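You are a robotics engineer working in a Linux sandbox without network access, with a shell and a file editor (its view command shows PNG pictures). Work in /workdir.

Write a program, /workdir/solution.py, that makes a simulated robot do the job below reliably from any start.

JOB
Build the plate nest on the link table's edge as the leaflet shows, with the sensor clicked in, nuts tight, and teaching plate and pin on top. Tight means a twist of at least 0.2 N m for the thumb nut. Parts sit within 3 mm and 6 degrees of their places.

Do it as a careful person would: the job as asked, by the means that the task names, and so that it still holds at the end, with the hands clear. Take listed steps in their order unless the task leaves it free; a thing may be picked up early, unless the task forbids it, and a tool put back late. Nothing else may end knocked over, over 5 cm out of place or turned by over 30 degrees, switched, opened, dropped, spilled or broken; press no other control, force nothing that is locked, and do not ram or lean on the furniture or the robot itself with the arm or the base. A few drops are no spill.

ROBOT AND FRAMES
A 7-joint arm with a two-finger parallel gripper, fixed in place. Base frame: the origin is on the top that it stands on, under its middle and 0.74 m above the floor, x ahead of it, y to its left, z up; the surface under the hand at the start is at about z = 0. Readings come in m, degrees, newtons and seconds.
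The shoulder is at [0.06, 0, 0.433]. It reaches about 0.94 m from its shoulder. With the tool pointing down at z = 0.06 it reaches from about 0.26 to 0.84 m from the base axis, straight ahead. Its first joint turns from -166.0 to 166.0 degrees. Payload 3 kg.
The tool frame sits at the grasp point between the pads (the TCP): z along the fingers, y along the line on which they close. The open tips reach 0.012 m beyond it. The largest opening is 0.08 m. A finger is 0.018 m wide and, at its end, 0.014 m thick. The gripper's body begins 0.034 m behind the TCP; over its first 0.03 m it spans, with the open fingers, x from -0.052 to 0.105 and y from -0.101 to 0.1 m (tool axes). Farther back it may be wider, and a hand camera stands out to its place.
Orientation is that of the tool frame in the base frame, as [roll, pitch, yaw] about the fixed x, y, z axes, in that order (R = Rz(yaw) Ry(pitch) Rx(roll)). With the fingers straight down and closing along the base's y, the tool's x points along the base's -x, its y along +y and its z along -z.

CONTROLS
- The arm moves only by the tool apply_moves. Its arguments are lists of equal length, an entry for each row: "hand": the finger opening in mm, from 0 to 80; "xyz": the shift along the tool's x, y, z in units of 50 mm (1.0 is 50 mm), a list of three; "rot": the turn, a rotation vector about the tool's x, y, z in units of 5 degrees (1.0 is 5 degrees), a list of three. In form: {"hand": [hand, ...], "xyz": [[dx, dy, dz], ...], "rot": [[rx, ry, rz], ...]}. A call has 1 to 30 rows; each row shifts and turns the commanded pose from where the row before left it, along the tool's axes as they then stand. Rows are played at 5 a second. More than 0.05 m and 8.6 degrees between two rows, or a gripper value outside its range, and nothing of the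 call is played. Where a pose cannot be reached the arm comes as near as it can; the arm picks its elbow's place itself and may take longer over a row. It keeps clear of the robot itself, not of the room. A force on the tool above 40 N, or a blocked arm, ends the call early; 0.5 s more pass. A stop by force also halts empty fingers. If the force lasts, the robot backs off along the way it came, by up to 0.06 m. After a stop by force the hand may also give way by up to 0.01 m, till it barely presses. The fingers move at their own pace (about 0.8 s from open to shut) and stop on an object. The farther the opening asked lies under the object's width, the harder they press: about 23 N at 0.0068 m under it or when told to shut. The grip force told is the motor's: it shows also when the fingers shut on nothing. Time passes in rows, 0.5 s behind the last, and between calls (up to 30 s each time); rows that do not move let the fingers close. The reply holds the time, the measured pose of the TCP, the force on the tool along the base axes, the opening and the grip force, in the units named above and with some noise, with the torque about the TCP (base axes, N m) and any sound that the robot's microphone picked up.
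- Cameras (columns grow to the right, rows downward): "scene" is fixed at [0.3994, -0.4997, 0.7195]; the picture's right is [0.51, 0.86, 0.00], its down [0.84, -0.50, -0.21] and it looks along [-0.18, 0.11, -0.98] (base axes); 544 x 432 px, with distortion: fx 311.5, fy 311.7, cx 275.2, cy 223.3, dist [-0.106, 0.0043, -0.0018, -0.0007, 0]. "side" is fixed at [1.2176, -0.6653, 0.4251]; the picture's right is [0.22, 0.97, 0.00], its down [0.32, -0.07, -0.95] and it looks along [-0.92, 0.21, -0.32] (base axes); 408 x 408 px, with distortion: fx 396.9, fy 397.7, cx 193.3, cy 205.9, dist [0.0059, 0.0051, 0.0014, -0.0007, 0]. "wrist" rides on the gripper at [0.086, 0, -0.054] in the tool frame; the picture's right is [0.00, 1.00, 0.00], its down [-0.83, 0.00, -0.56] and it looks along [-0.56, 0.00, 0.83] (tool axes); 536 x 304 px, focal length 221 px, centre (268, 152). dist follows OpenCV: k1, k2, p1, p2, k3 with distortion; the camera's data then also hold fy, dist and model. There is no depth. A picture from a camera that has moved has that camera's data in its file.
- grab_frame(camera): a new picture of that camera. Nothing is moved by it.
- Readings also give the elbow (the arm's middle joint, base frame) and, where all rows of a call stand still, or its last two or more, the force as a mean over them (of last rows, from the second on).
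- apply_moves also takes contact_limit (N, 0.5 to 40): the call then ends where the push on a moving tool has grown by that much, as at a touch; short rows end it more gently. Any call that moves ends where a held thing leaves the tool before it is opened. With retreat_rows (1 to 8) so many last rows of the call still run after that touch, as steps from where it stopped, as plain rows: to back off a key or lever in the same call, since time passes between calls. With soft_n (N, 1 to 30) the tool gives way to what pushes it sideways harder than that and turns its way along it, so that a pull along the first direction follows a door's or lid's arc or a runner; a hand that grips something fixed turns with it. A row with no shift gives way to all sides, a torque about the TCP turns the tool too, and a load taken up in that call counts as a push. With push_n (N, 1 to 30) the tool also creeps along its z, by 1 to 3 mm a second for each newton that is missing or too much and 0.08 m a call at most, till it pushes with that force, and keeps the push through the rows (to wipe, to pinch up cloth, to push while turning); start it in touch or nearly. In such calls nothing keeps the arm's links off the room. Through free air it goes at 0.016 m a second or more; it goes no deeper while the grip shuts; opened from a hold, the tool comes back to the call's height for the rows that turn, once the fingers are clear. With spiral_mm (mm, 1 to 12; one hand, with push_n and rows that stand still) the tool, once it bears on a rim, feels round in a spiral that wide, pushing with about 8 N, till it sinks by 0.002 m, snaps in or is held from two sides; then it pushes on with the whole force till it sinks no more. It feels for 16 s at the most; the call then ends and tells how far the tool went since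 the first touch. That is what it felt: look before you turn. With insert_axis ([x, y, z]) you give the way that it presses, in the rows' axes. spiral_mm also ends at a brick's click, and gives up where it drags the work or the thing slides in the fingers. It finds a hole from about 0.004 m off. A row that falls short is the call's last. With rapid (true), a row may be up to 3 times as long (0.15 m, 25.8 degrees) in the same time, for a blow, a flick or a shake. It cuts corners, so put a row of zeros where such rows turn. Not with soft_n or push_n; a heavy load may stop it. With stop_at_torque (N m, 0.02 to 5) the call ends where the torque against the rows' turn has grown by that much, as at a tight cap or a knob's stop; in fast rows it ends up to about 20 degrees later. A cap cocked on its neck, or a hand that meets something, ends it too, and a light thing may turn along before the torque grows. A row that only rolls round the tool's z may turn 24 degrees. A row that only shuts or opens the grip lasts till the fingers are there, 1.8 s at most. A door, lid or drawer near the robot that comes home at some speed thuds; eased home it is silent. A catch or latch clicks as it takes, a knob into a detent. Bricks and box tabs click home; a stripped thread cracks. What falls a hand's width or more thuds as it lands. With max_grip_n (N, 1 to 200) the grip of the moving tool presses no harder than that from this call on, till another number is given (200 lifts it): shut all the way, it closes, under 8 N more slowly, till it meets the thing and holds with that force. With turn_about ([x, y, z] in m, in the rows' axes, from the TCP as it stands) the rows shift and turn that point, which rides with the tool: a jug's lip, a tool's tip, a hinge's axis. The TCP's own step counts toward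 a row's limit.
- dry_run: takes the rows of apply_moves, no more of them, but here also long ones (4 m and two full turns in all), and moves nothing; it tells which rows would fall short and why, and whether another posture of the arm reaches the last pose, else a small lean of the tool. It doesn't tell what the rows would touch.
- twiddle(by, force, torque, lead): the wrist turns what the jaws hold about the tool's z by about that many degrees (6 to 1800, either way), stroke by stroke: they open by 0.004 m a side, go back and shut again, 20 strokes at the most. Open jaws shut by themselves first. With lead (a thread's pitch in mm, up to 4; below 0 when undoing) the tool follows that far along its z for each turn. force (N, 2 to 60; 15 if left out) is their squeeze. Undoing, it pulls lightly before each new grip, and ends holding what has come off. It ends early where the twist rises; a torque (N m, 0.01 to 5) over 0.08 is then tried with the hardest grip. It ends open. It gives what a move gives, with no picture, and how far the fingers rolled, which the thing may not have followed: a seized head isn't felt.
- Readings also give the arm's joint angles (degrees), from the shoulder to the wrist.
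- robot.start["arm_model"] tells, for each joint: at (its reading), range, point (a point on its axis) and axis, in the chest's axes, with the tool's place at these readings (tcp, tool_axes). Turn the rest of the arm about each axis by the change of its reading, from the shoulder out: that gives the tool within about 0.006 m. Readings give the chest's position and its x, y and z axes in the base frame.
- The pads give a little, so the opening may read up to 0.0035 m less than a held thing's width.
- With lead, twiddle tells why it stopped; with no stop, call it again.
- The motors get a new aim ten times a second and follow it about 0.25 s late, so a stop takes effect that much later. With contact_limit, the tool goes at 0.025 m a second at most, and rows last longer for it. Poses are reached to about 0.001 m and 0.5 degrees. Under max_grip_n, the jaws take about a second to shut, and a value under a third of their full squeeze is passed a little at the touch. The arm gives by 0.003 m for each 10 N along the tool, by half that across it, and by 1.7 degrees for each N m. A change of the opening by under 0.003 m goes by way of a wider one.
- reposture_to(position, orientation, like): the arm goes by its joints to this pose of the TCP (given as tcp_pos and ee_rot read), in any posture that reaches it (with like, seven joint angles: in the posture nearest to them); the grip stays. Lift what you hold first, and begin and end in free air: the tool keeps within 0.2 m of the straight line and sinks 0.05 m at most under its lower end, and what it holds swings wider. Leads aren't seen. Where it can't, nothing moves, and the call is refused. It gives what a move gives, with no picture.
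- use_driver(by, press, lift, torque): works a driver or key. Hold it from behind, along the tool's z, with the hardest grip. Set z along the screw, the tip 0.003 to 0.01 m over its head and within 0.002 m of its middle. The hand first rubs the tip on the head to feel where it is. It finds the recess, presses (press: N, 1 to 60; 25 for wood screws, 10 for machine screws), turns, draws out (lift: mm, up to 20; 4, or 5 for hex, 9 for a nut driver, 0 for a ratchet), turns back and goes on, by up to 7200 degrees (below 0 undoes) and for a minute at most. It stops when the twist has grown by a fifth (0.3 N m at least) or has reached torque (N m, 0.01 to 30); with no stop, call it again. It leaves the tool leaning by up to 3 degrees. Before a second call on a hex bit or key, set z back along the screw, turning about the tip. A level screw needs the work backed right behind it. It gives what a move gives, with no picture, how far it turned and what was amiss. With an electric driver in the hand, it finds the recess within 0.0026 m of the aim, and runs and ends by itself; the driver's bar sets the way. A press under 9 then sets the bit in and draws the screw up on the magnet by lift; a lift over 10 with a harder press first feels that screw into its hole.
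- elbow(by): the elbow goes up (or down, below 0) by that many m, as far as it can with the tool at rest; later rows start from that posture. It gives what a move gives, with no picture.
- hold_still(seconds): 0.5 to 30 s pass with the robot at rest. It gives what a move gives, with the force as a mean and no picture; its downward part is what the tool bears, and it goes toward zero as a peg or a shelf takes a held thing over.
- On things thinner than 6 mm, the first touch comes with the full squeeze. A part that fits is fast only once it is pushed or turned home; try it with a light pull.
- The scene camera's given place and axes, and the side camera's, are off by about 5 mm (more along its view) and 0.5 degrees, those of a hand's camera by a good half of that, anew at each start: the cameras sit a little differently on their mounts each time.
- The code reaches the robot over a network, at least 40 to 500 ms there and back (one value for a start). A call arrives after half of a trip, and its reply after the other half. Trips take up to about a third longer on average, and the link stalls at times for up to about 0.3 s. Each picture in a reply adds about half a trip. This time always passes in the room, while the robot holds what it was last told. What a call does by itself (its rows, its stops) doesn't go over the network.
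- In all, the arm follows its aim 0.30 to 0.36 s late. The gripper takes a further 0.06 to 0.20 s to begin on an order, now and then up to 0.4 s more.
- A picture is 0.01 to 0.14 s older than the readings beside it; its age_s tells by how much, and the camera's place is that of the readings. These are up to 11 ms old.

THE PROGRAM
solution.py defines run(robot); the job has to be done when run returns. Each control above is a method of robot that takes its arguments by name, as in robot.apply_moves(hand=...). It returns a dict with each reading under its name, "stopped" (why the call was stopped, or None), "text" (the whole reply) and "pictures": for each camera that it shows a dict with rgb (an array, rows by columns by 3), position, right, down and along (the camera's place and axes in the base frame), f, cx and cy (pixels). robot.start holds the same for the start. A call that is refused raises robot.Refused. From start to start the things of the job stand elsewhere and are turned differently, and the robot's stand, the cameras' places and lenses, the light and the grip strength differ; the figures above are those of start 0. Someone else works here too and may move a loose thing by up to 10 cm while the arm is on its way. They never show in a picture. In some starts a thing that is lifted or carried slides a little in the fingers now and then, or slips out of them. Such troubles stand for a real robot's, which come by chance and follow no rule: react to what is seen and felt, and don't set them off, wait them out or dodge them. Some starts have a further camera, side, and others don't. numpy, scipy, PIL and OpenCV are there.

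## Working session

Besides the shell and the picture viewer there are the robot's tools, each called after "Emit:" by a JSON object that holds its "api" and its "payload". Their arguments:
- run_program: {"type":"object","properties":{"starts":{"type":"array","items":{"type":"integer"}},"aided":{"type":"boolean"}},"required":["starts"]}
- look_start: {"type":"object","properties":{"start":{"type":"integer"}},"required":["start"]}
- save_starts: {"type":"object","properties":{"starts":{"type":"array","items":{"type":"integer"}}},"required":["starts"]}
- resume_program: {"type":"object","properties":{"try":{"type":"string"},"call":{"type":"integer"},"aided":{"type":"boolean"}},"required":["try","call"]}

Start 0 reads:
time: 0.0
tcp_pos: [0.1689, -0.4845, 0.3841]
ee_rot: [180.0, 0.0, -180.0]
ft_force: [0.1, 0.3, 0.4]
wrist_torque: [0.02, 0.01, -0.02]
finger_gap: 0.0801
finger_force: 0.1
joint angles: [-74.8, -5.5, -2.5, 132.3, -0.3, 53.1, -77.1]
elbow: [0.0683, -0.0495, 0.7562]
chest position: [0.0, -0.0, 0.4328]
chest axes: [[1.0, 0.0, 0.0], [0.0, 1.0, 0.0], [0.0, 0.0, 1.0]]
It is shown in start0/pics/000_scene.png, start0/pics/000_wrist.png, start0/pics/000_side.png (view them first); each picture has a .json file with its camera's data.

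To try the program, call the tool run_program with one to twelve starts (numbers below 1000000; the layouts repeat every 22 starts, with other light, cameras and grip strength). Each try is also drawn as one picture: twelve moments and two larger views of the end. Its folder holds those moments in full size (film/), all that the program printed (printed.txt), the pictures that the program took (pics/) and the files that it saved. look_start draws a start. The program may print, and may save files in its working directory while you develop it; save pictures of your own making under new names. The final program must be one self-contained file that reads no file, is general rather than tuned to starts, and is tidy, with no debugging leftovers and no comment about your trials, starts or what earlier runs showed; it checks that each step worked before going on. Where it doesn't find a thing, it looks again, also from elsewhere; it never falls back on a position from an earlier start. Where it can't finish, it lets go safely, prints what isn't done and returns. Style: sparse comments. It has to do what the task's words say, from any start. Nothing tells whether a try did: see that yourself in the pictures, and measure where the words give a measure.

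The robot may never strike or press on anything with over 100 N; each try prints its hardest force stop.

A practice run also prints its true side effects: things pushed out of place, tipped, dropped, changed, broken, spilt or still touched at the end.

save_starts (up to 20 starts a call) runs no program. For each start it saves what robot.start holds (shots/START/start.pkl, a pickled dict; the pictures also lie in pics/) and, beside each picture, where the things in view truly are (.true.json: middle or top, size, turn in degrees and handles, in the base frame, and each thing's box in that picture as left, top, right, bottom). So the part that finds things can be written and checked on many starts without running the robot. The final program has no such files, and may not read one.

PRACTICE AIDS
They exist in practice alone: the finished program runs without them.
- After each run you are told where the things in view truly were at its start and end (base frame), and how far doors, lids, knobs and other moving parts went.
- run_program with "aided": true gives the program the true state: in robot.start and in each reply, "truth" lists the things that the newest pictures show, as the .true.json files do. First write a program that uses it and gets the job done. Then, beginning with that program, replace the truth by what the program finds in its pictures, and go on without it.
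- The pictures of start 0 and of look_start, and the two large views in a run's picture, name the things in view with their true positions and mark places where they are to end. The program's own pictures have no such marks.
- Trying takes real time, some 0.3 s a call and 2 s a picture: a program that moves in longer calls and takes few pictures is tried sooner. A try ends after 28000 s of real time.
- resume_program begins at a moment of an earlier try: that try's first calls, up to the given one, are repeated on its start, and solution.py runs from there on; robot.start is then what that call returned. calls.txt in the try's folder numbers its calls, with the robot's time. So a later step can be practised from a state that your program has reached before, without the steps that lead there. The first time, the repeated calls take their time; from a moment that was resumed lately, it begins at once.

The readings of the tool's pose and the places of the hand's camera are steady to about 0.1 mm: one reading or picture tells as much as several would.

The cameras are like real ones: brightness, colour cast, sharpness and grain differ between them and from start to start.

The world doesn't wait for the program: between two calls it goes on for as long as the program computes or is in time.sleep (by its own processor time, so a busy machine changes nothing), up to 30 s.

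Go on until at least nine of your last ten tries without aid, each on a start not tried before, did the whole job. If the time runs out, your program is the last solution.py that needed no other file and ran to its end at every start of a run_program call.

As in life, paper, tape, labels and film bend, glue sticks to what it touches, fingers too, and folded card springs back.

```bash
cd /workdir; ls -laR . | head -50; cat start0/pics/*.json; nproc; free -g
```

```text
.:
total 16
drwxr-xr-x  4 agent agent 4096 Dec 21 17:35 .
drwxr-xr-x 22 root  root  4096 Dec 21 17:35 ..
drwxr-xr-x  2 agent agent 4096 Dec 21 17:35 pics
drwxr-xr-x  3 agent agent 4096 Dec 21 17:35 start0

./pics:
total 8
drwxr-xr-x 2 agent agent 4096 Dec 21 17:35 .
drwxr-xr-x 4 agent agent 4096 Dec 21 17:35 ..

./start0:
total 12
drwxr-xr-x 3 agent agent 4096 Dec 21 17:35 .
drwxr-xr-x 4 agent agent 4096 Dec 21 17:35 ..
drwxr-xr-x 2 agent agent 4096 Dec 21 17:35 pics

./start0/pics:
total 800
drwxr-xr-x 2 agent agent   4096 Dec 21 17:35 .
drwxr-xr-x 3 agent agent   4096 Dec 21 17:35 ..
-rw-r--r-- 1 agent agent    277 Jan  1  1970 000_scene.json
-rw-r--r-- 1 agent agent 322085 Jan  1  1970 000_scene.png
-rw-r--r-- 1 agent agent    276 Jan  1  1970 000_side.json
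-rw-r--r-- 1 agent agent 231731 Jan  1  1970 000_side.png
-rw-r--r-- 1 agent agent    198 Jan  1  1970 000_wrist.json
-rw-r--r-- 1 agent agent 238003 Jan  1  1970 000_wrist.png
{"position": [0.3994, -0.4997, 0.7195], "right": [0.5067, 0.8621, 0.0], "down": [0.8432, -0.4955, -0.2083], "along": [-0.1796, 0.1056, -0.9781], "f": 311.5, "cx": 275.2, "cy": 223.3, "fy": 311.7, "dist": [-0.106, 0.0043, -0.0018, -0.0007, 0], "model": "radial", "age_s": 0.096}{"position": [1.2176, -0.6653, 0.4251], "right": [0.2233, 0.9747, 0.0], "down": [0.3165, -0.0725, -0.9458], "along": [-0.9219, 0.2112, -0.3247], "f": 396.9, "cx": 193.3, "cy": 205.9, "fy": 397.7, "dist": [0.0059, 0.0051, 0.0014, -0.0007, 0], "model": "radial", "age_s": 0.084}{"position": [0.0833, -0.4836, 0.4376], "right": [-0.0012, 1.0, -0.0016], "down": [0.8273, 0.0019, 0.5617], "along": [0.5617, -0.0008, -0.8273], "f": 220.6, "cx": 268.0, "cy": 152.0, "age_s": 0.033}2
               total        used        free      shared  buff/cache   available
Mem:               3           0           3           0           0           3
Swap:              0           0           0
```

View /workdir/start0/pics/000_scene.png

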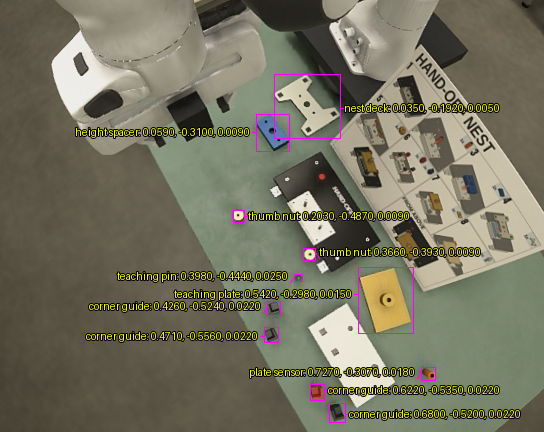

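View /workdir/start0/pics/000_wrist.png

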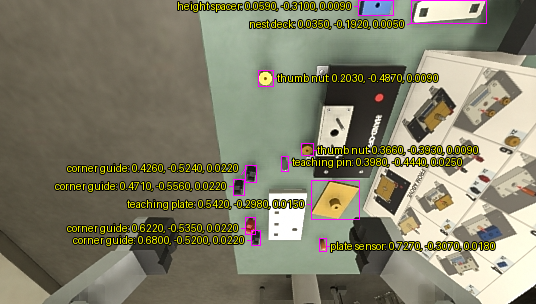

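View /workdir/start0/pics/000_side.png

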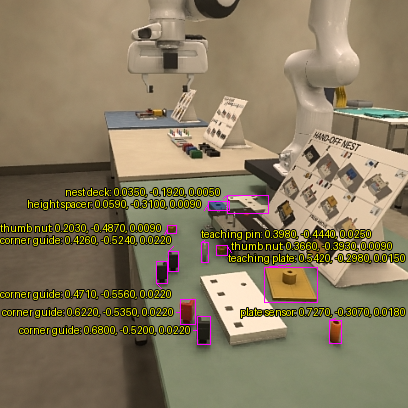

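Emit:
{"api": "save_starts", "payload": {"starts": [0,1,2,3,4,5,6,7,8,9,10,11,12,13,14,15,16,17,18,19]}}

```text
shots/0: start.pkl, pics/000_scene.true.json, pics/000_wrist.true.json, pics/000_side.true.json
shots/1: start.pkl, pics/000_scene.true.json, pics/000_wrist.true.json, pics/000_side.true.json
shots/2: start.pkl, pics/000_scene.true.json, pics/000_wrist.true.json, pics/000_side.true.json
shots/3: start.pkl, pics/000_scene.true.json, pics/000_wrist.true.json, pics/000_side.true.json
shots/4: start.pkl, pics/000_scene.true.json, pics/000_wrist.true.json, pics/000_side.true.json
shots/5: start.pkl, pics/000_scene.true.json, pics/000_wrist.true.json, pics/000_side.true.json
shots/6: start.pkl, pics/000_scene.true.json, pics/000_wrist.true.json, pics/000_side.true.json
shots/7: start.pkl, pics/000_scene.true.json, pics/000_wrist.true.json, pics/000_side.true.json
shots/8: start.pkl, pics/000_scene.true.json, pics/000_wrist.true.json, pics/000_side.true.json
shots/9: start.pkl, pics/000_scene.true.json, pics/000_wrist.true.json, pics/000_side.true.json
shots/10: start.pkl, pics/000_scene.true.json, pics/000_wrist.true.json, pics/000_side.true.json
shots/11: start.pkl, pics/000_scene.true.json, pics/000_wrist.true.json, pics/000_side.true.json
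shots/12: start.pkl, pics/000_scene.true.json, pics/000_wrist.true.json, pics/000_side.true.json
shots/13: start.pkl, pics/000_scene.true.json, pics/000_wrist.true.json, pics/000_side.true.json
shots/14: start.pkl, pics/000_scene.true.json, pics/000_wrist.true.json, pics/000_side.true.json
shots/15: start.pkl, pics/000_scene.true.json, pics/000_wrist.true.json, pics/000_side.true.json
shots/16: start.pkl, pics/000_scene.true.json, pics/000_wrist.true.json, pics/000_side.true.json
shots/17: start.pkl, pics/000_scene.true.json, pics/000_wrist.true.json, pics/000_side.true.json
shots/18: start.pkl, pics/000_scene.true.json, pics/000_wrist.true.json, pics/000_side.true.json
shots/19: start.pkl, pics/000_scene.true.json, pics/000_wrist.true.json, pics/000_side.true.json
```

Emit:
{"api": "look_start", "payload": {"start": 1}}

```text
time: 0.0
tcp_pos: [0.1494, 0.5069, 0.3203]
ee_rot: [-180.0, 0.0, -180.0]
ft_force: [-0.6, -0.5, -0.9]
wrist_torque: [0.03, -0.03, 0.0]
finger_gap: 0.0801
finger_force: 0.0
joint angles: [78.9, 3.1, 1.1, 132.6, -0.1, 44.3, 80.1]
elbow: [0.079, 0.0965, 0.7431]
chest position: [-0.0, 0.0, 0.433]
chest axes: [[1.0, -0.0002, 0.0], [0.0002, 1.0, 0.0], [0.0, 0.0, 1.0]]
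pictures: runs/002_start1/pics/000_scene.png, runs/002_start1/pics/000_wrist.png, runs/002_start1/pics/000_side.png
```

```bash
cd /workdir; ls shots/0 shots/0/pics; cat shots/0/pics/000_scene.true.json; echo; python3 -c "
import pickle
d=pickle.load(open('shots/0/start.pkl','rb'))
for k,v in d.items():
    if k=='pictures':
        for c,p in v.items(): print(c,{a:(b.shape if hasattr(b,'shape') and a=='rgb' else b) for a,b in p.items()})
    else: print(k,v)
"; python3 -c "import cv2,scipy,numpy,sys;print(cv2.__version__,scipy.__version__,numpy.__version__,sys.version)"; pip list 2>/dev/null
```

```text
shots/0:
pics
start.pkl

shots/0/pics:
000_scene.json
000_scene.png
000_scene.true.json
000_side.json
000_side.png
000_side.true.json
000_wrist.json
000_wrist.png
000_wrist.true.json
{"time_s": 0.0, "things": [{"name": "height spacer", "centre": [0.059, -0.31, 0.009], "size": [0.086, 0.044, 0.018], "yaw": -179.0, "tilt": 0, "foot_top_z": [0.0, 0.018], "box": [256, 114, 289, 151]}, {"name": "nest deck", "centre": [0.035, -0.192, 0.005], "size": [0.15, 0.107, 0.01], "yaw": -176.0, "tilt": 0, "foot_top_z": [0.0, 0.01], "box": [274, 74, 340, 138]}, {"name": "corner guide", "centre": [0.68, -0.52, 0.022], "size": [0.022, 0.022, 0.043], "yaw": -105.0, "tilt": 0, "foot_top_z": [0.0, 0.043], "box": [329, 403, 345, 422]}, {"name": "corner guide", "centre": [0.622, -0.535, 0.022], "size": [0.022, 0.022, 0.043], "yaw": -26.0, "tilt": 0, "foot_top_z": [0.0, 0.043], "box": [310, 384, 324, 400]}, {"name": "corner guide", "centre": [0.426, -0.524, 0.022], "size": [0.022, 0.022, 0.043], "yaw": -104.0, "tilt": 0, "foot_top_z": [0.0, 0.043], "box": [267, 301, 280, 315]}, {"name": "corner guide", "centre": [0.471, -0.556, 0.022], "size": [0.022, 0.022, 0.043], "yaw": -5.0, "tilt": 0, "foot_top_z":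 [0.0, 0.043], "box": [264, 327, 278, 342]}, {"name": "teaching plate", "centre": [0.542, -0.298, 0.015], "size": [0.128, 0.086, 0.03], "yaw": -16.0, "tilt": 0, "foot_top_z": [0.0, 0.03], "box": [358, 267, 413, 333]}, {"name": "teaching pin", "centre": [0.398, -0.444, 0.025], "size": [0.016, 0.016, 0.05], "yaw": -105.0, "tilt": 0, "foot_top_z": [0.0, 0.05], "box": [294, 274, 302, 281]}, {"name": "plate sensor", "centre": [0.727, -0.307, 0.018], "size": [0.016, 0.016, 0.036], "yaw": 177.0, "tilt": 0, "foot_top_z": [0.0, 0.036], "box": [421, 367, 435, 380]}, {"name": "thumb nut", "centre": [0.203, -0.487, 0.009], "size": [0.027, 0.027, 0.017], "yaw": 57.0, "tilt": 0, "foot_top_z": [0.0, 0.017], "box": [233, 210, 244, 222]}, {"name": "thumb nut", "centre": [0.366, -0.393, 0.009], "size": [0.027, 0.027, 0.017], "yaw": -44.0, "tilt": 0, "foot_top_z": [0.0, 0.017], "box": [303, 248, 315, 260]}]}
stopped None
text time: 0.0
tcp_pos: [0.1689, -0.4845, 0.3841]
ee_rot: [180.0, 0.0, -180.0]
ft_force: [0.1, 0.3, 0.4]
wrist_torque: [0.02, 0.01, -0.02]
finger_gap: 0.0801
finger_force: 0.1
joint angles: [-74.8, -5.5, -2.5, 132.3, -0.3, 53.1, -77.1]
elbow: [0.0683, -0.0495, 0.7562]
chest position: [0.0, -0.0, 0.4328]
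chest axes: [[1.0, 0.0, 0.0], [0.0, 1.0, 0.0], [0.0, 0.0, 1.0]]
time 0.0
tcp_pos [0.1689, -0.4845, 0.3841]
ee_rot [180.0, 0.0, -180.0]
ft_force [0.1, 0.3, 0.4]
wrist_torque [0.02, 0.01, -0.02]
finger_gap 0.0801
finger_force 0.1
joint angles [-74.8, -5.5, -2.5, 132.3, -0.3, 53.1, -77.1]
elbow [0.0683, -0.0495, 0.7562]
chest position [0.0, -0.0, 0.4328]
chest axes [[1.0, 0.0, 0.0], [0.0, 1.0, 0.0], [0.0, 0.0, 1.0]]
scene {'position': array([ 0.3994, -0.4997,  0.7195]), 'right': array([0.5067, 0.8621, 0.    ]), 'down': array([ 0.8432, -0.4955, -0.2083]), 'along': array([-0.1796,  0.1056, -0.9781]), 'f': 311.5, 'cx': 275.2, 'cy': 223.3, 'fy': 311.7, 'dist': array([-0.106 ,  0.0043, -0.0018, -0.0007,  0.    ]), 'model': 'radial', 'age_s': 0.096, 'rgb': (432, 544, 3)}
wrist {'position': array([ 0.0833, -0.4836,  0.4376]), 'right': array([-0.0012,  1.    , -0.0016]), 'down': array([0.8273, 0.0019, 0.5617]), 'along': array([ 5.617e-01, -8.000e-04, -8.273e-01]), 'f': 220.6, 'cx': 268.0, 'cy': 152.0, 'age_s': 0.033, 'rgb': (304, 536, 3)}
side {'position': array([ 1.2176, -0.6653,  0.4251]), 'right': array([0.2233, 0.9747, 0.    ]), 'down': array([ 0.3165, -0.0725, -0.9458]), 'along': array([-0.9219,  0.2112, -0.3247]), 'f': 396.9, 'cx': 193.3, 'cy': 205.9, 'fy': 397.7, 'dist': array([ 0.0059,  0.0051,  0.0014, -0.0007,  0.    ]), 'model': 'radial', 'age_s': 0.084, 'rgb': (408, 408, 3)}
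arm_model {'at': [-74.84, -5.48, -2.46, 132.33, -0.29, 53.14, -77.11], 'range': [[-164.0, 164.0], [-99.0, 99.0], [-164.0, 164.0], [6.0, 174.0], [-164.0, 164.0], [-33.0, 179.0], [-209.0, 119.0]], 'point': [[0.06, 0.0, 0.0], [0.06, 0.0, 0.0], [0.0521, 0.0291, 0.3146], [0.0702, -0.051, 0.3225], [0.1493, -0.3988, 0.1581], [0.1493, -0.3988, 0.1581], [0.169, -0.4846, 0.0511]], 'axis': [[0.0, 0.0, 1.0], [0.9652, 0.2615, 0.0], [-0.025, 0.0921, 0.9954], [0.9755, 0.2201, 0.0041], [0.1785, -0.7799, -0.5998], [0.9748, 0.2231, 0.0], [0.0, 0.0001, -1.0]], 'slides': [False, False, False, False, False, False, False], 'tcp': [0.169, -0.4846, -0.0489], 'tool_axes': [[-1.0, 0.0, 0.0], [0.0, 1.0, 0.0001], [0.0, 0.0001, -1.0]]}
4.12.0 1.16.1 2.3.5 3.13.15 (main, Aug  5 2026, 12:25:43) [GCC 15.3.0]
```

View /workdir/runs/002_start1/pics/000_scene.png

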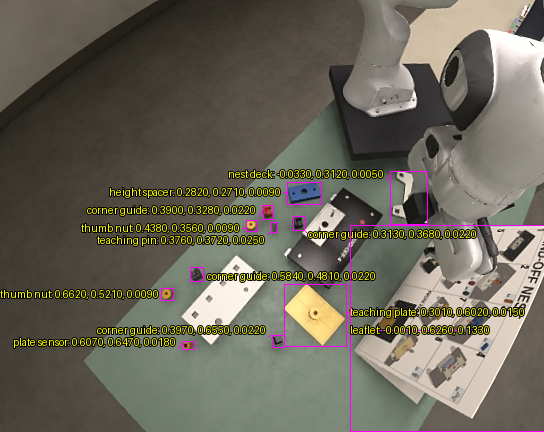

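View /workdir/runs/002_start1/pics/000_wrist.png

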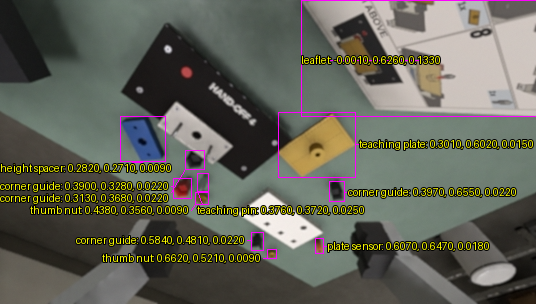

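View /workdir/runs/002_start1/pics/000_side.png

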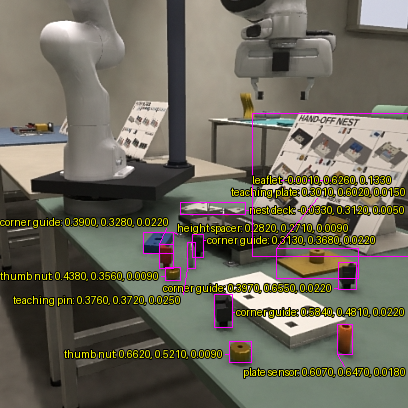

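```bash
cd /workdir; mkdir -p dev view; cat > dev/montage.py <<'E'
import cv2,sys,numpy as np
def montage(ims,cols,out,labels=None):
    h=max(i.shape[0] for i in ims);w=max(i.shape[1] for i in ims)
    rows=(len(ims)+cols-1)//cols
    M=np.zeros((rows*h,cols*w,3),np.uint8)
    for k,i in enumerate(ims):
        i=i.copy()
        if labels: cv2.putText(i,str(labels[k]),(4,16),0,0.55,(0,255,255),1)
        M[k//cols*h:k//cols*h+i.shape[0],k%cols*w:k%cols*w+i.shape[1]]=i
    cv2.imwrite(out,M)
if __name__=='__main__':
    out=sys.argv[1];cols=int(sys.argv[2]);sc=float(sys.argv[3])
    fs=sys.argv[4:]
    ims=[cv2.resize(cv2.imread(f),None,fx=sc,fy=sc,interpolation=cv2.INTER_CUBIC if sc>1 else cv2.INTER_AREA) for f in fs]
    montage(ims,cols,out,[f.split('/')[-1][:-4] if 'shots' not in f else f.split('/')[1] for f in fs])
E
python3 dev/montage.py view/a.png 3 1 shots/{0,1,2,3,4,5,6,7,8}/pics/000_scene.png
python3 dev/montage.py view/b.png 3 1 shots/{9,10,11,12,13,14,15,16,17}/pics/000_scene.png
python3 dev/montage.py view/c.png 3 1 shots/{0,1,2,3,4,5,6,7,8,9,10,11}/pics/000_wrist.png
python3 - <<'E'
import pickle,json,numpy as np
for s in range(20):
    d=pickle.load(open(f'shots/{s}/start.pkl','rb'))
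    p=d['pictures']
    print(s,d['tcp_pos'],d['ee_rot'],'scene',p['scene']['position'],p['scene']['f'],p['scene']['rgb'].shape,'w',p['wrist']['f'],p['wrist']['rgb'].shape, p['wrist'].get('dist'), d['chest position'])
E
```

```text
0 [0.1689, -0.4845, 0.3841] [180.0, 0.0, -180.0] scene [ 0.3994 -0.4997  0.7195] 311.5 (432, 544, 3) w 220.6 (304, 536, 3) None [0.0, -0.0, 0.4328]
1 [0.1494, 0.5069, 0.3203] [-180.0, 0.0, -180.0] scene [0.3999 0.6487 0.7198] 285.8 (432, 544, 3) w 220.6 (304, 536, 3) None [-0.0, 0.0, 0.433]
2 [0.382, -0.2007, 0.3297] [-180.0, 0.0, -180.0] scene [0.051  0.4977 0.7206] 287.8 (432, 544, 3) w 220.6 (304, 536, 3) None [-0.0001, 0.0, 0.4331]
3 [0.4695, 0.1225, 0.3153] [180.0, 0.1, -180.0] scene [0.2212 0.4992 0.7197] 276.5 (432, 544, 3) w 220.6 (304, 536, 3) None [0.0, -0.0, 0.433]
4 [-0.048, -0.5564, 0.3589] [180.0, 0.0, -180.0] scene [ 0.3985 -0.4996  0.7199] 283.8 (432, 544, 3) w 220.6 (304, 536, 3) None [-0.0001, -0.0001, 0.4329]
5 [0.3497, -0.2755, 0.3205] [180.0, 0.0, 180.0] scene [0.4004 0.4976 0.5605] 289.2 (432, 544, 3) w 220.6 (304, 536, 3) None [-0.0001, 0.0001, 0.433]
6 [0.1367, 0.423, 0.3405] [180.0, 0.0, 180.0] scene [0.3995 0.6478 0.5604] 291.8 (432, 544, 3) w 220.6 (304, 536, 3) None [-0.0001, 0.0002, 0.4329]
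7 [0.4689, -0.1249, 0.3132] [-180.0, 0.0, -180.0] scene [0.2214 0.4983 0.7203] 297.4 (432, 544, 3) w 220.6 (304, 536, 3) None [-0.0003, 0.0002, 0.4331]
8 [0.4034, -0.2789, 0.3518] [180.0, 0.0, 180.0] scene [0.2202 0.4972 0.5608] 285.1 (432, 544, 3) w 220.6 (304, 536, 3) None [-0.0001, -0.0001, 0.433]
9 [0.4113, 0.2696, 0.3715] [180.0, 0.0, -180.0] scene [ 0.2206 -0.6472  0.7209] 322.2 (432, 544, 3) w 220.6 (304, 536, 3) None [-0.0, 0.0001, 0.4331]
10 [0.34, 0.346, 0.2918] [-180.0, 0.0, -180.0] scene [ 0.2202 -0.6469  0.7214] 334.7 (432, 544, 3) w 220.6 (304, 536, 3) None [0.0, 0.0002, 0.4329]
11 [0.4888, -0.0535, 0.3679] [180.0, 0.0, 180.0] scene [ 0.22   -0.4988  0.7197] 274.6 (432, 544, 3) w 220.6 (304, 536, 3) None [-0.0001, 0.0, 0.433]
12 [0.4425, 0.0029, 0.3619] [-180.0, 0.0, -180.0] scene [0.222  0.4978 0.561 ] 291.6 (432, 544, 3) w 220.6 (304, 536, 3) None [-0.0, 0.0001, 0.4329]
13 [0.1962, -0.4975, 0.2895] [-180.0, 0.0, 180.0] scene [ 0.3991 -0.4991  0.7197] 293.1 (432, 544, 3) w 220.6 (304, 536, 3) None [-0.0, -0.0, 0.4331]
14 [0.469, 0.1241, 0.2772] [-180.0, 0.0, -180.0] scene [0.0513 0.6478 0.5606] 322.9 (432, 544, 3) w 220.6 (304, 536, 3) None [0.0001, 0.0, 0.433]
15 [0.3888, -0.2901, 0.3798] [-180.0, 0.0, 180.0] scene [0.0512 0.4975 0.7208] 309.5 (432, 544, 3) w 220.6 (304, 536, 3) None [0.0002, -0.0, 0.4329]
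16 [0.3667, -0.3175, 0.321] [180.0, 0.0, -180.0] scene [ 0.3971 -0.6472  0.5572] 285.7 (432, 544, 3) w 220.6 (304, 536, 3) None [-0.0, -0.0001, 0.433]
17 [0.4552, -0.0848, 0.299] [180.0, 0.0, 180.0] scene [ 0.399  -0.4983  0.5601] 296.8 (432, 544, 3) w 220.6 (304, 536, 3) None [0.0001, 0.0002, 0.433]
18 [0.4785, -0.0806, 0.356] [180.0, 0.0, -180.0] scene [0.2197 0.647  0.5612] 309.4 (432, 544, 3) w 220.6 (304, 536, 3) None [-0.0, 0.0, 0.433]
19 [0.3079, -0.4104, 0.3361] [180.0, 0.0, 180.0] scene [ 0.3999 -0.6485  0.5599] 274.6 (432, 544, 3) w 220.6 (304, 536, 3) None [-0.0, 0.0002, 0.433]
```

View /workdir/view/a.png

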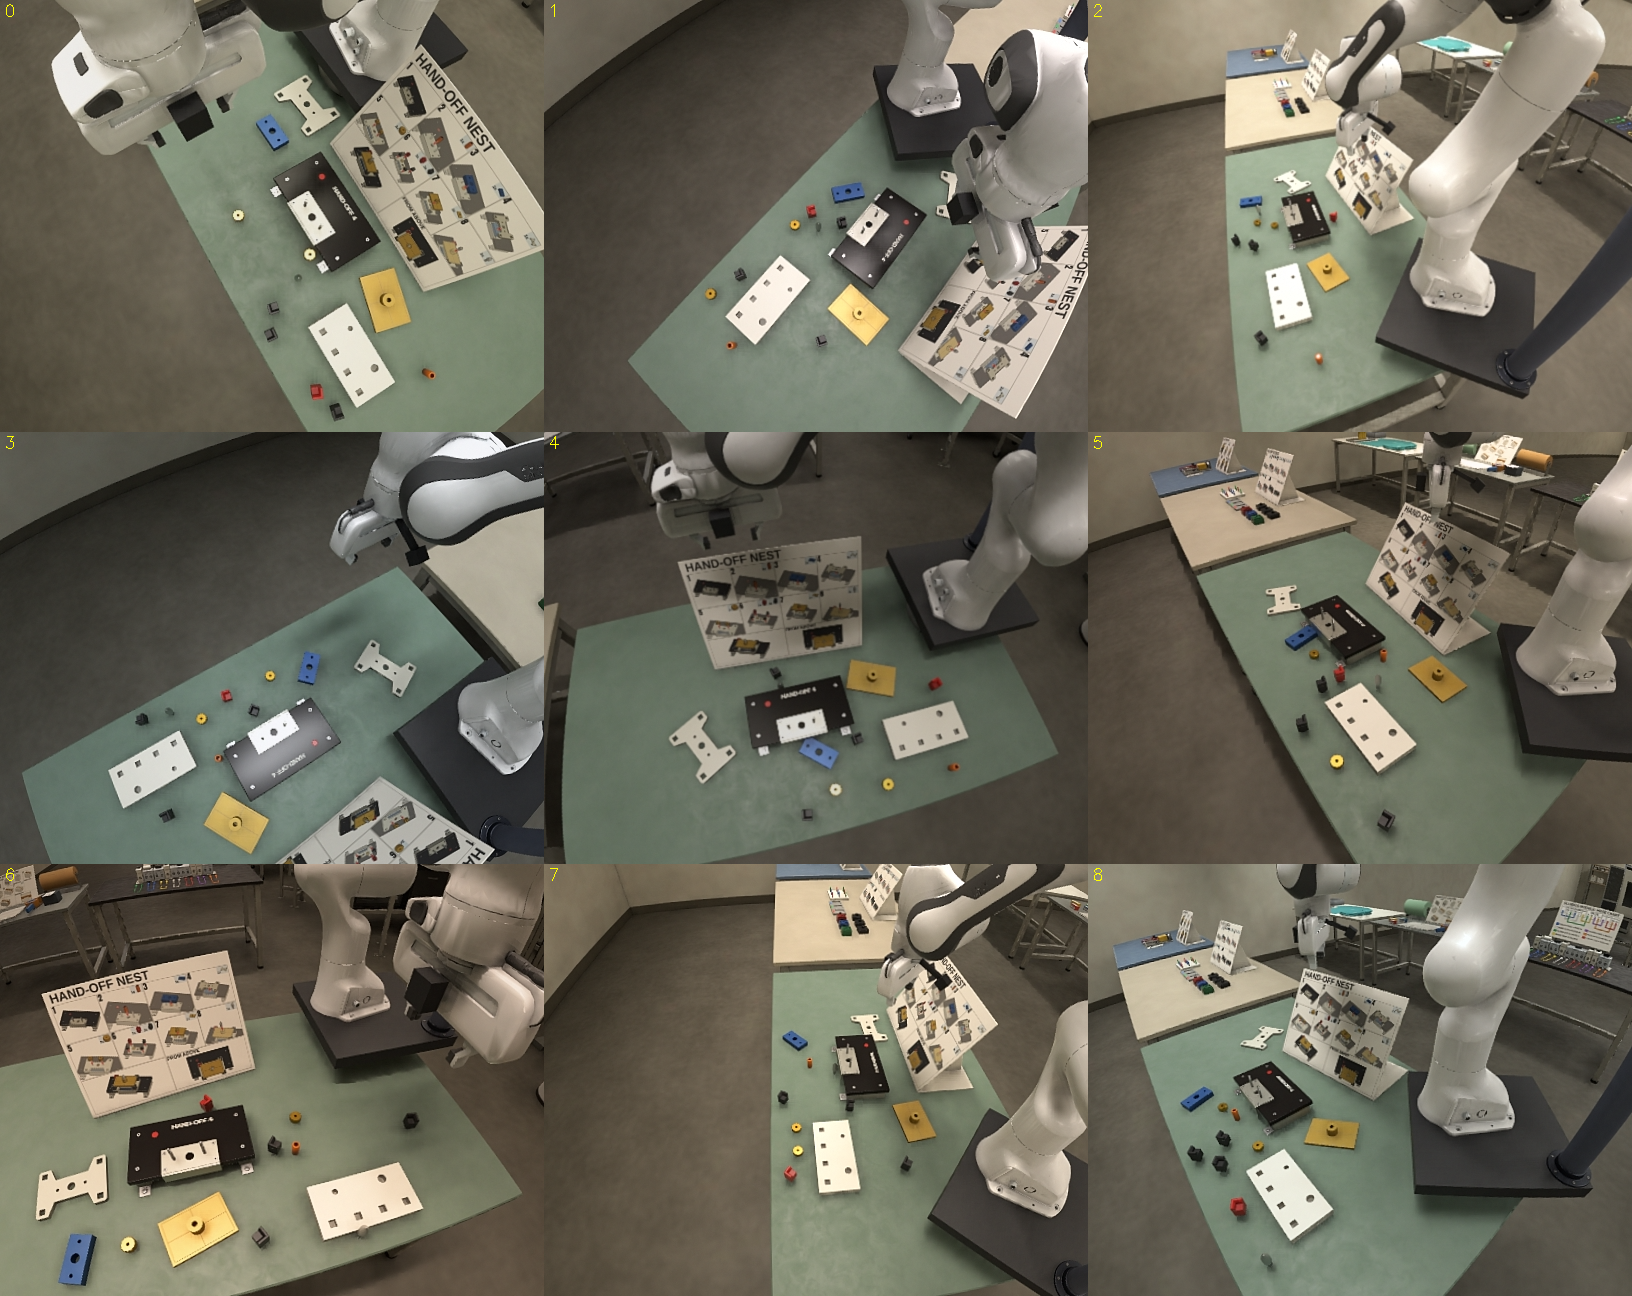

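View /workdir/view/c.png

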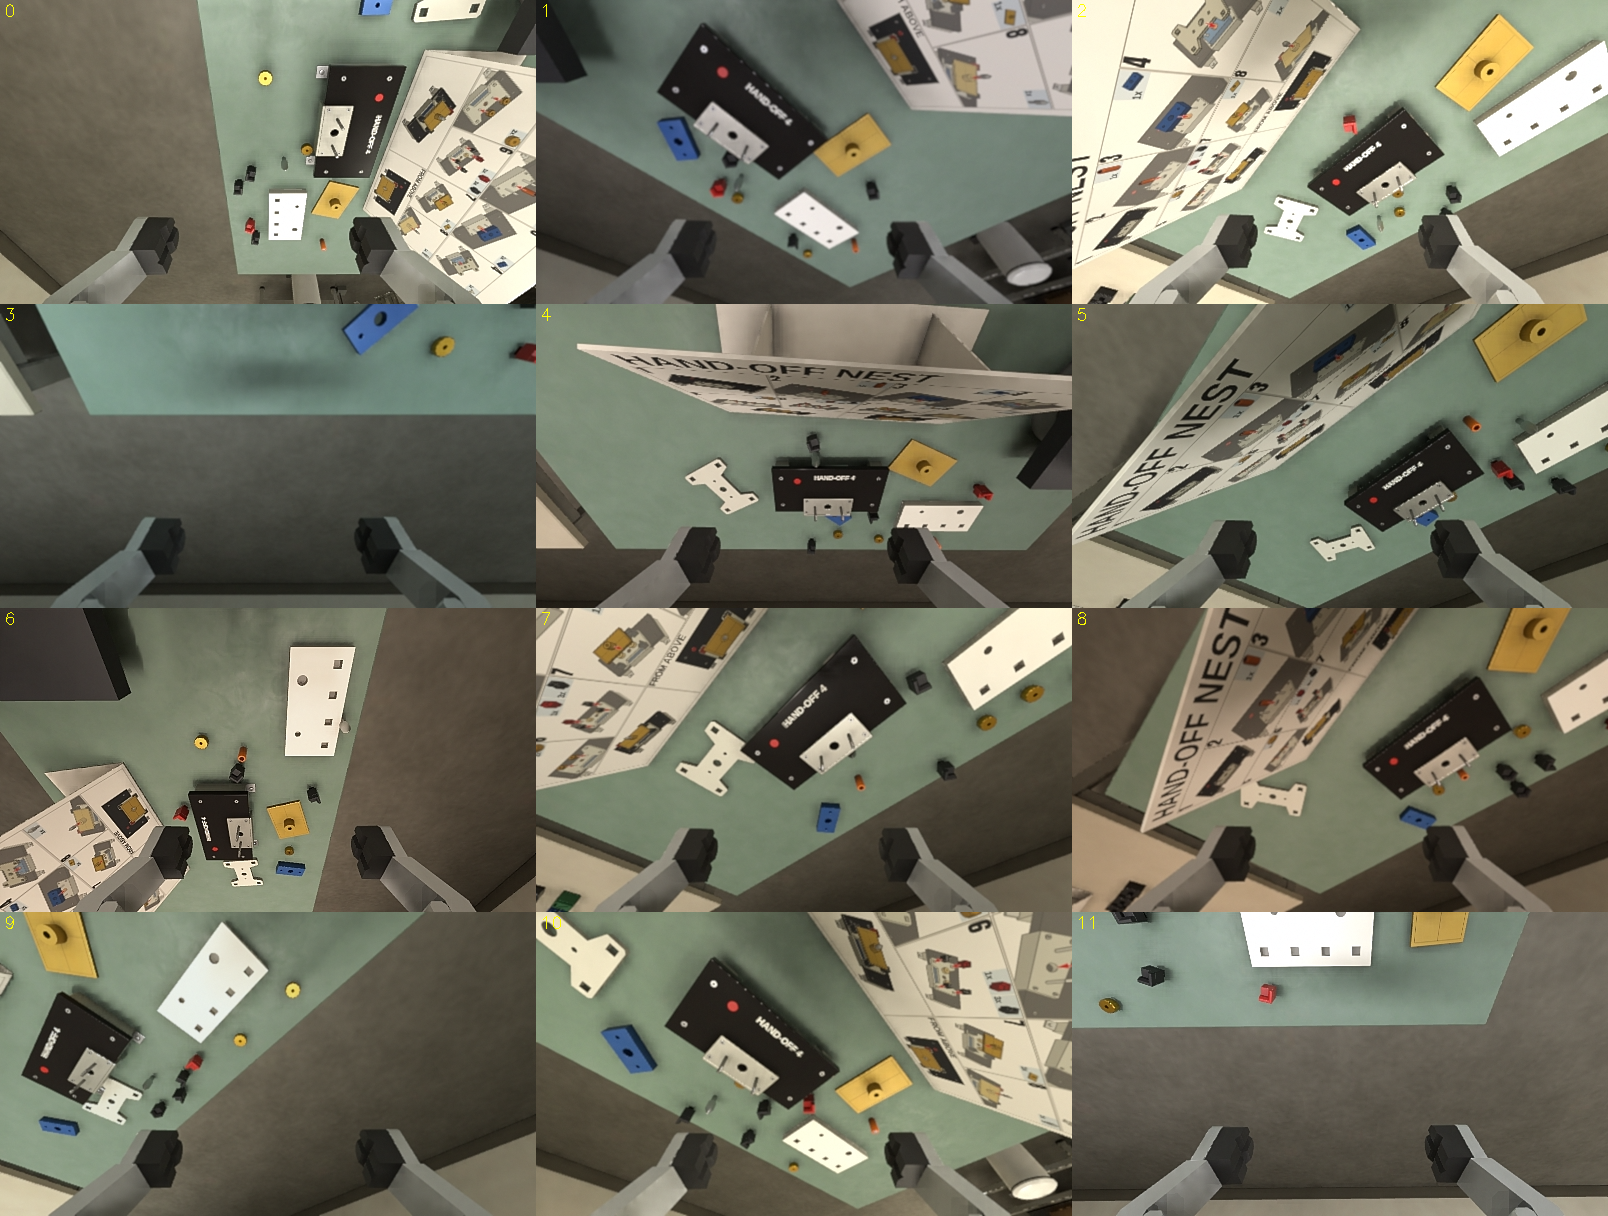

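```bash
cd /workdir; python3 - <<'E'
import pickle,json,numpy as np,glob
for s in range(20):
    T={}
    for f in glob.glob(f'shots/{s}/pics/*.true.json'):
        j=json.load(open(f))
        for t in j['things']:
            T[(t['name'],tuple(t['centre']))]=t
    print('==',s)
    names=set(k[0] for k in T)
    for k,t in sorted(T.items()):
        c=t['centre']
        if s<3 or k[0] in('leaflet',) or k[0] not in ('corner guide','height spacer','nest deck','plate sensor','teaching pin','teaching plate','thumb nut'): print('  ',k[0],c,t['size'],t['yaw'],t['tilt'],'r=%.2f'%np.hypot(c[0],c[1]),[a for a in t if a not in('name','centre','size','yaw','tilt','foot_top_z','box')])
    print('  r range',min(np.hypot(*k[1][:2]) for k in T).round(2),max(np.hypot(*k[1][:2]) for k in T if k[0]!='leaflet').round(2),len(T), 'az',np.degrees([min(np.arctan2(k[1][1],k[1][0]) for k in T),max(np.arctan2(k[1][1],k[1][0]) for k in T)]).round(),'ztab',min(t['foot_top_z'][0] for t in T.values()), 'maxtilt',max(t['tilt'] for t in T.values()))
E
```

```text
== 0
   corner guide [0.426, -0.524, 0.022] [0.022, 0.022, 0.043] -104.0 0 r=0.68 []
   corner guide [0.471, -0.556, 0.022] [0.022, 0.022, 0.043] -5.0 0 r=0.73 []
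   corner guide [0.622, -0.535, 0.022] [0.022, 0.022, 0.043] -26.0 0 r=0.82 []
   corner guide [0.68, -0.52, 0.022] [0.022, 0.022, 0.043] -105.0 0 r=0.86 []
   height spacer [0.059, -0.31, 0.009] [0.086, 0.044, 0.018] -179.0 0 r=0.32 []
   nest deck [0.035, -0.192, 0.005] [0.15, 0.107, 0.01] -176.0 0 r=0.20 []
   plate sensor [0.727, -0.307, 0.018] [0.016, 0.016, 0.036] 177.0 0 r=0.79 []
   teaching pin [0.398, -0.444, 0.025] [0.016, 0.016, 0.05] -105.0 0 r=0.60 []
   teaching plate [0.542, -0.298, 0.015] [0.128, 0.086, 0.03] -16.0 0 r=0.62 []
   thumb nut [0.203, -0.487, 0.009] [0.027, 0.027, 0.017] 57.0 0 r=0.53 []
   thumb nut [0.366, -0.393, 0.009] [0.027, 0.027, 0.017] -44.0 0 r=0.54 []
  r range 0.2 0.86 11 az [-80. -23.] ztab 0.0 maxtilt 0
== 1
   corner guide [0.313, 0.368, 0.022] [0.022, 0.022, 0.043] -81.0 0 r=0.48 []
   corner guide [0.39, 0.328, 0.022] [0.022, 0.022, 0.043] -81.0 0 r=0.51 []
   corner guide [0.397, 0.655, 0.022] [0.022, 0.022, 0.043] 12.0 0 r=0.77 []
   corner guide [0.584, 0.481, 0.022] [0.022, 0.022, 0.043] 112.0 0 r=0.76 []
   height spacer [0.282, 0.271, 0.009] [0.086, 0.044, 0.018] -174.0 0 r=0.39 []
   leaflet [-0.001, 0.626, 0.133] [0.42, 0.193, 0.265] 43.0 0 r=0.63 []
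   nest deck [-0.033, 0.312, 0.005] [0.15, 0.107, 0.01] 68.0 0 r=0.31 []
   plate sensor [0.607, 0.647, 0.018] [0.016, 0.016, 0.036] -118.0 0 r=0.89 []
   teaching pin [0.376, 0.372, 0.025] [0.016, 0.016, 0.05] -12.0 0 r=0.53 []
   teaching plate [0.301, 0.602, 0.015] [0.128, 0.086, 0.03] 131.0 0 r=0.67 []
   thumb nut [0.438, 0.356, 0.009] [0.027, 0.027, 0.017] 9.0 0 r=0.56 []
   thumb nut [0.662, 0.521, 0.009] [0.027, 0.027, 0.017] -5.0 0 r=0.84 []
  r range 0.31 0.89 12 az [38. 96.] ztab 0.0 maxtilt 0
== 2
   corner guide [0.422, 0.312, 0.022] [0.022, 0.022, 0.043] -15.0 0 r=0.52 []
   corner guide [0.477, -0.181, 0.022] [0.022, 0.022, 0.043] 99.0 0 r=0.51 []
   corner guide [0.653, 0.059, 0.022] [0.022, 0.022, 0.043] 11.0 0 r=0.66 []
   corner guide [0.729, 0.067, 0.022] [0.022, 0.022, 0.043] 158.0 0 r=0.73 []
   height spacer [0.838, -0.138, 0.009] [0.086, 0.044, 0.018] -143.0 0 r=0.85 []
   leaflet [0.432, -0.374, 0.133] [0.42, 0.193, 0.265] 142.0 0 r=0.57 []
   nest deck [0.768, -0.329, 0.005] [0.15, 0.107, 0.01] 157.0 0 r=0.84 []
   plate sensor [0.263, 0.291, 0.018] [0.016, 0.016, 0.036] 162.0 0 r=0.39 []
   teaching pin [0.759, -0.096, 0.025] [0.016, 0.016, 0.05] 168.0 0 r=0.77 []
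   teaching plate [0.382, 0.036, 0.015] [0.128, 0.086, 0.03] 149.0 0 r=0.38 []
   thumb nut [0.661, -0.063, 0.009] [0.027, 0.027, 0.017] 109.0 0 r=0.66 []
   thumb nut [0.73, -0.048, 0.009] [0.027, 0.027, 0.017] 21.0 0 r=0.73 []
  r range 0.38 0.85 12 az [-41.  48.] ztab 0.0 maxtilt 0
== 3
  r range 0.3 0.88 11 az [17. 75.] ztab 0.0 maxtilt 0
== 4
   leaflet [-0.049, -0.487, 0.133] [0.42, 0.193, 0.265] 87.0 0 r=0.49 []
  r range 0.26 0.79 12 az [-96. -21.] ztab 0.0 maxtilt 0
== 5
   leaflet [0.34, -0.311, 0.133] [0.42, 0.193, 0.265] 130.0 0 r=0.46 []
  r range 0.3 0.85 12 az [-42.  43.] ztab 0.0 maxtilt 0
== 6
   parts holder [0.193, 0.505, 0.01] [0.2, 0.1, 0.019] 180.0 0 r=0.54 []
  r range 0.38 0.88 12 az [24. 87.] ztab 0.0 maxtilt 0
== 7
   leaflet [0.423, -0.354, 0.133] [0.42, 0.193, 0.265] 134.0 0 r=0.55 []
   parts holder [0.41, 0.198, 0.01] [0.2, 0.1, 0.019] 135.0 0 r=0.46 []
  r range 0.27 0.79 13 az [-40.  35.] ztab 0.0 maxtilt 0
== 8
   leaflet [0.358, -0.309, 0.133] [0.42, 0.193, 0.265] 145.0 0 r=0.47 []
  r range 0.34 0.82 12 az [-41.  40.] ztab 0.0 maxtilt 0
== 9
   parts holder [0.445, 0.163, 0.01] [0.2, 0.1, 0.019] 135.0 0 r=0.47 []
  r range 0.32 0.88 12 az [-21.  35.] ztab 0.0 maxtilt 0
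== 10
   leaflet [0.326, 0.546, 0.133] [0.42, 0.193, 0.265] 41.0 0 r=0.64 []
  r range 0.27 0.88 12 az [ 4. 59.] ztab 0.0 maxtilt 0
== 11
   parts holder [0.43, -0.1, 0.01] [0.2, 0.1, 0.019] 90.0 0 r=0.44 []
  r range 0.23 0.85 12 az [-62.  15.] ztab 0.0 maxtilt 0
== 12
   leaflet [0.359, -0.34, 0.133] [0.42, 0.193, 0.265] 139.0 0 r=0.49 []
   parts holder [0.41, 0.198, 0.01] [0.2, 0.1, 0.019] 135.0 0 r=0.46 []
  r range 0.26 0.79 13 az [-43.  36.] ztab 0.0 maxtilt 0
== 13
   leaflet [0.095, -0.473, 0.133] [0.42, 0.193, 0.265] 89.0 0 r=0.48 []
  r range 0.24 0.67 12 az [-79.  18.] ztab 0.0 maxtilt 0
== 14
   leaflet [0.554, -0.008, 0.133] [0.42, 0.193, 0.265] -178.0 0 r=0.55 []
   parts holder [0.25, 0.38, 0.01] [0.2, 0.1, 0.019] 180.0 0 r=0.45 []
  r range 0.34 0.87 13 az [-1. 75.] ztab 0.0 maxtilt 90
== 15
   leaflet [0.384, -0.422, 0.133] [0.42, 0.193, 0.265] 136.0 0 r=0.57 []
  r range 0.31 0.79 12 az [-48.  42.] ztab 0.0 maxtilt 0
== 16
   leaflet [0.061, -0.444, 0.133] [0.42, 0.193, 0.265] 86.0 0 r=0.45 []
   parts holder [0.38, -0.15, 0.01] [0.2, 0.1, 0.019] 90.0 0 r=0.41 []
  r range 0.29 0.77 13 az [-82.  -1.] ztab 0.0 maxtilt 0
== 17
   leaflet [0.233, -0.41, 0.133] [0.42, 0.193, 0.265] 143.0 0 r=0.47 []
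   parts holder [0.269, 0.127, 0.01] [0.2, 0.1, 0.019] 135.0 0 r=0.30 []
  r range 0.21 0.78 13 az [-60.  51.] ztab 0.0 maxtilt 0
== 18
   parts holder [0.375, 0.092, 0.01] [0.2, 0.1, 0.019] 135.0 0 r=0.39 []
  r range 0.29 0.87 12 az [-34.  36.] ztab 0.0 maxtilt 0
== 19
   leaflet [0.013, -0.457, 0.133] [0.42, 0.193, 0.265] 94.0 0 r=0.46 []
  r range 0.29 0.79 12 az [-88. -19.] ztab 0.0 maxtilt 0
```

Emit:
{"api": "save_starts", "payload": {"starts": [20,21,22,23,24,25,26,27,28,29,30,31,32,33,34,35,36,37,38,39]}}

```text
shots/20: start.pkl, pics/000_scene.true.json, pics/000_wrist.true.json, pics/000_side.true.json
shots/21: start.pkl, pics/000_scene.true.json, pics/000_wrist.true.json, pics/000_side.true.json
shots/22: start.pkl, pics/000_scene.true.json, pics/000_wrist.true.json, pics/000_side.true.json
shots/23: start.pkl, pics/000_scene.true.json, pics/000_wrist.true.json, pics/000_side.true.json
shots/24: start.pkl, pics/000_scene.true.json, pics/000_wrist.true.json, pics/000_side.true.json
shots/25: start.pkl, pics/000_scene.true.json, pics/000_wrist.true.json, pics/000_side.true.json
shots/26: start.pkl, pics/000_scene.true.json, pics/000_wrist.true.json, pics/000_side.true.json
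shots/27: start.pkl, pics/000_scene.true.json, pics/000_wrist.true.json, pics/000_side.true.json
shots/28: start.pkl, pics/000_scene.true.json, pics/000_wrist.true.json, pics/000_side.true.json
shots/29: start.pkl, pics/000_scene.true.json, pics/000_wrist.true.json, pics/000_side.true.json
shots/30: start.pkl, pics/000_scene.true.json, pics/000_wrist.true.json, pics/000_side.true.json
shots/31: start.pkl, pics/000_scene.true.json, pics/000_wrist.true.json, pics/000_side.true.json
shots/32: start.pkl, pics/000_scene.true.json, pics/000_wrist.true.json, pics/000_side.true.json
shots/33: start.pkl, pics/000_scene.true.json, pics/000_wrist.true.json, pics/000_side.true.json
shots/34: start.pkl, pics/000_scene.true.json, pics/000_wrist.true.json, pics/000_side.true.json
shots/35: start.pkl, pics/000_scene.true.json, pics/000_wrist.true.json, pics/000_side.true.json
shots/36: start.pkl, pics/000_scene.true.json, pics/000_wrist.true.json, pics/000_side.true.json
shots/37: start.pkl, pics/000_scene.true.json, pics/000_wrist.true.json, pics/000_side.true.json
shots/38: start.pkl, pics/000_scene.true.json, pics/000_wrist.true.json, pics/000_side.true.json
shots/39: start.pkl, pics/000_scene.true.json, pics/000_wrist.true.json, pics/000_side.true.json
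```

```bash
cd /workdir; cat > dev/base.py <<'E'
import numpy as np, cv2, time, pickle
from scipy.spatial.transform import Rotation as Rot
def pose(r): return np.array(r['tcp_pos'],float), Rot.from_euler('xyz',r['ee_rot'],degrees=True).as_matrix()
def down(yaw):
    c,s=np.cos(yaw),np.sin(yaw)
    return np.array([[c,s,0],[s,-c,0],[0,0,-1.]])
CAMP=np.array([.086,0,-.054]); CAMR=np.array([[0,1,0],[-.8273,0,-.5617],[-.5617,0,.8273]]).T
def campose(pos,along,up=(0,0,1)):
    a=np.array(along,float);a/=np.linalg.norm(a)
    r=np.cross(a,up);r/=np.linalg.norm(r);d=np.cross(a,r)
    R=np.c_[r,d,a]@CAMR.T
    return np.array(pos)-R@CAMP,R
class Arm:
    def __init__(s,robot):
        s.r=robot;s.last=robot.start;s.p,s.R=pose(robot.start);s.hand=80
    def rows(s,p,R,step=.045,ang=8):
        rv=Rot.from_matrix(s.R.T@R).as_rotvec()
        n=int(max(1,np.ceil(np.linalg.norm(p-s.p)/step),np.ceil(np.degrees(np.linalg.norm(rv))/ang)))
        out=[];Rc=s.R
        for i in range(n):
            out.append((list(Rc.T@(p-s.p)/n/.05),list(np.degrees(rv)/n/5)))
            Rc=Rc@Rot.from_rotvec(rv/n).as_matrix()
        return out
    def go(s,p,R=None,hand=None,step=.045,**kw):
        p=np.array(p,float);R=s.R if R is None else R
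        if hand is not None:s.hand=hand
        rows=s.rows(p,R,step)
        for i in range(0,len(rows),30):
            c=rows[i:i+30]
            s.last=s.r.apply_moves(hand=[s.hand]*len(c),xyz=[a for a,b in c],rot=[b for a,b in c],**kw)
            if s.last['stopped']:break
        s.p,s.R=pose(s.last)
        print('go',p.round(4),'err',((s.p-p)*1000).round(1),np.degrees(Rot.from_matrix(R.T@s.R).as_rotvec()).round(2),s.last['stopped'],list(s.last.get('pictures',{})),'t',s.last['time'])
        return s.last
    def repost(s,p,R,like=None):
        kw={} if like is None else dict(like=list(like))
        s.last=s.r.reposture_to(position=list(map(float,p)),orientation=list(Rot.from_matrix(R).as_euler('xyz',degrees=True)),**kw)
        s.p,s.R=pose(s.last)
        print('repost',np.round(p,4),((s.p-p)*1000).round(1),s.last['joint angles'],s.last['time'])
E
cat dev/base.py > solution.py; cat >> solution.py <<'E'
def run(robot):
    a=Arm(robot)
    print(robot.start.keys()); print(robot.start.get('truth'))
    c=np.array([0.432,-0.374,0.133]);y=np.radians(142)
    ex=np.array([np.cos(y),np.sin(y),0]);n=np.array([np.sin(y),-np.cos(y),0])
    t=np.radians(30);N=n*np.cos(t)+np.array([0,0,np.sin(t)]);U=-n*np.sin(t)+np.array([0,0,np.cos(t)])
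    c=c+n*0.02
    p,R=campose(c+N*.3,-N)
    a.go(a.p+[0,0,.08])
    a.repost(p,R)
    t0=time.time()
    r=robot.grab_frame(camera='wrist');print(r['text'],r.keys(),time.time()-t0)
    for u,v in [(-.1,.08),(.1,.08),(.1,0),(-.1,0),(-.1,-.08),(.1,-.08)]:
        p,R=campose(c+N*.17+ex*u+U*v,-N)
        r=a.go(p,R,contact_limit=None) if False else a.go(p,R)
        print(r['text'])
E
```

```text
(no output)
```

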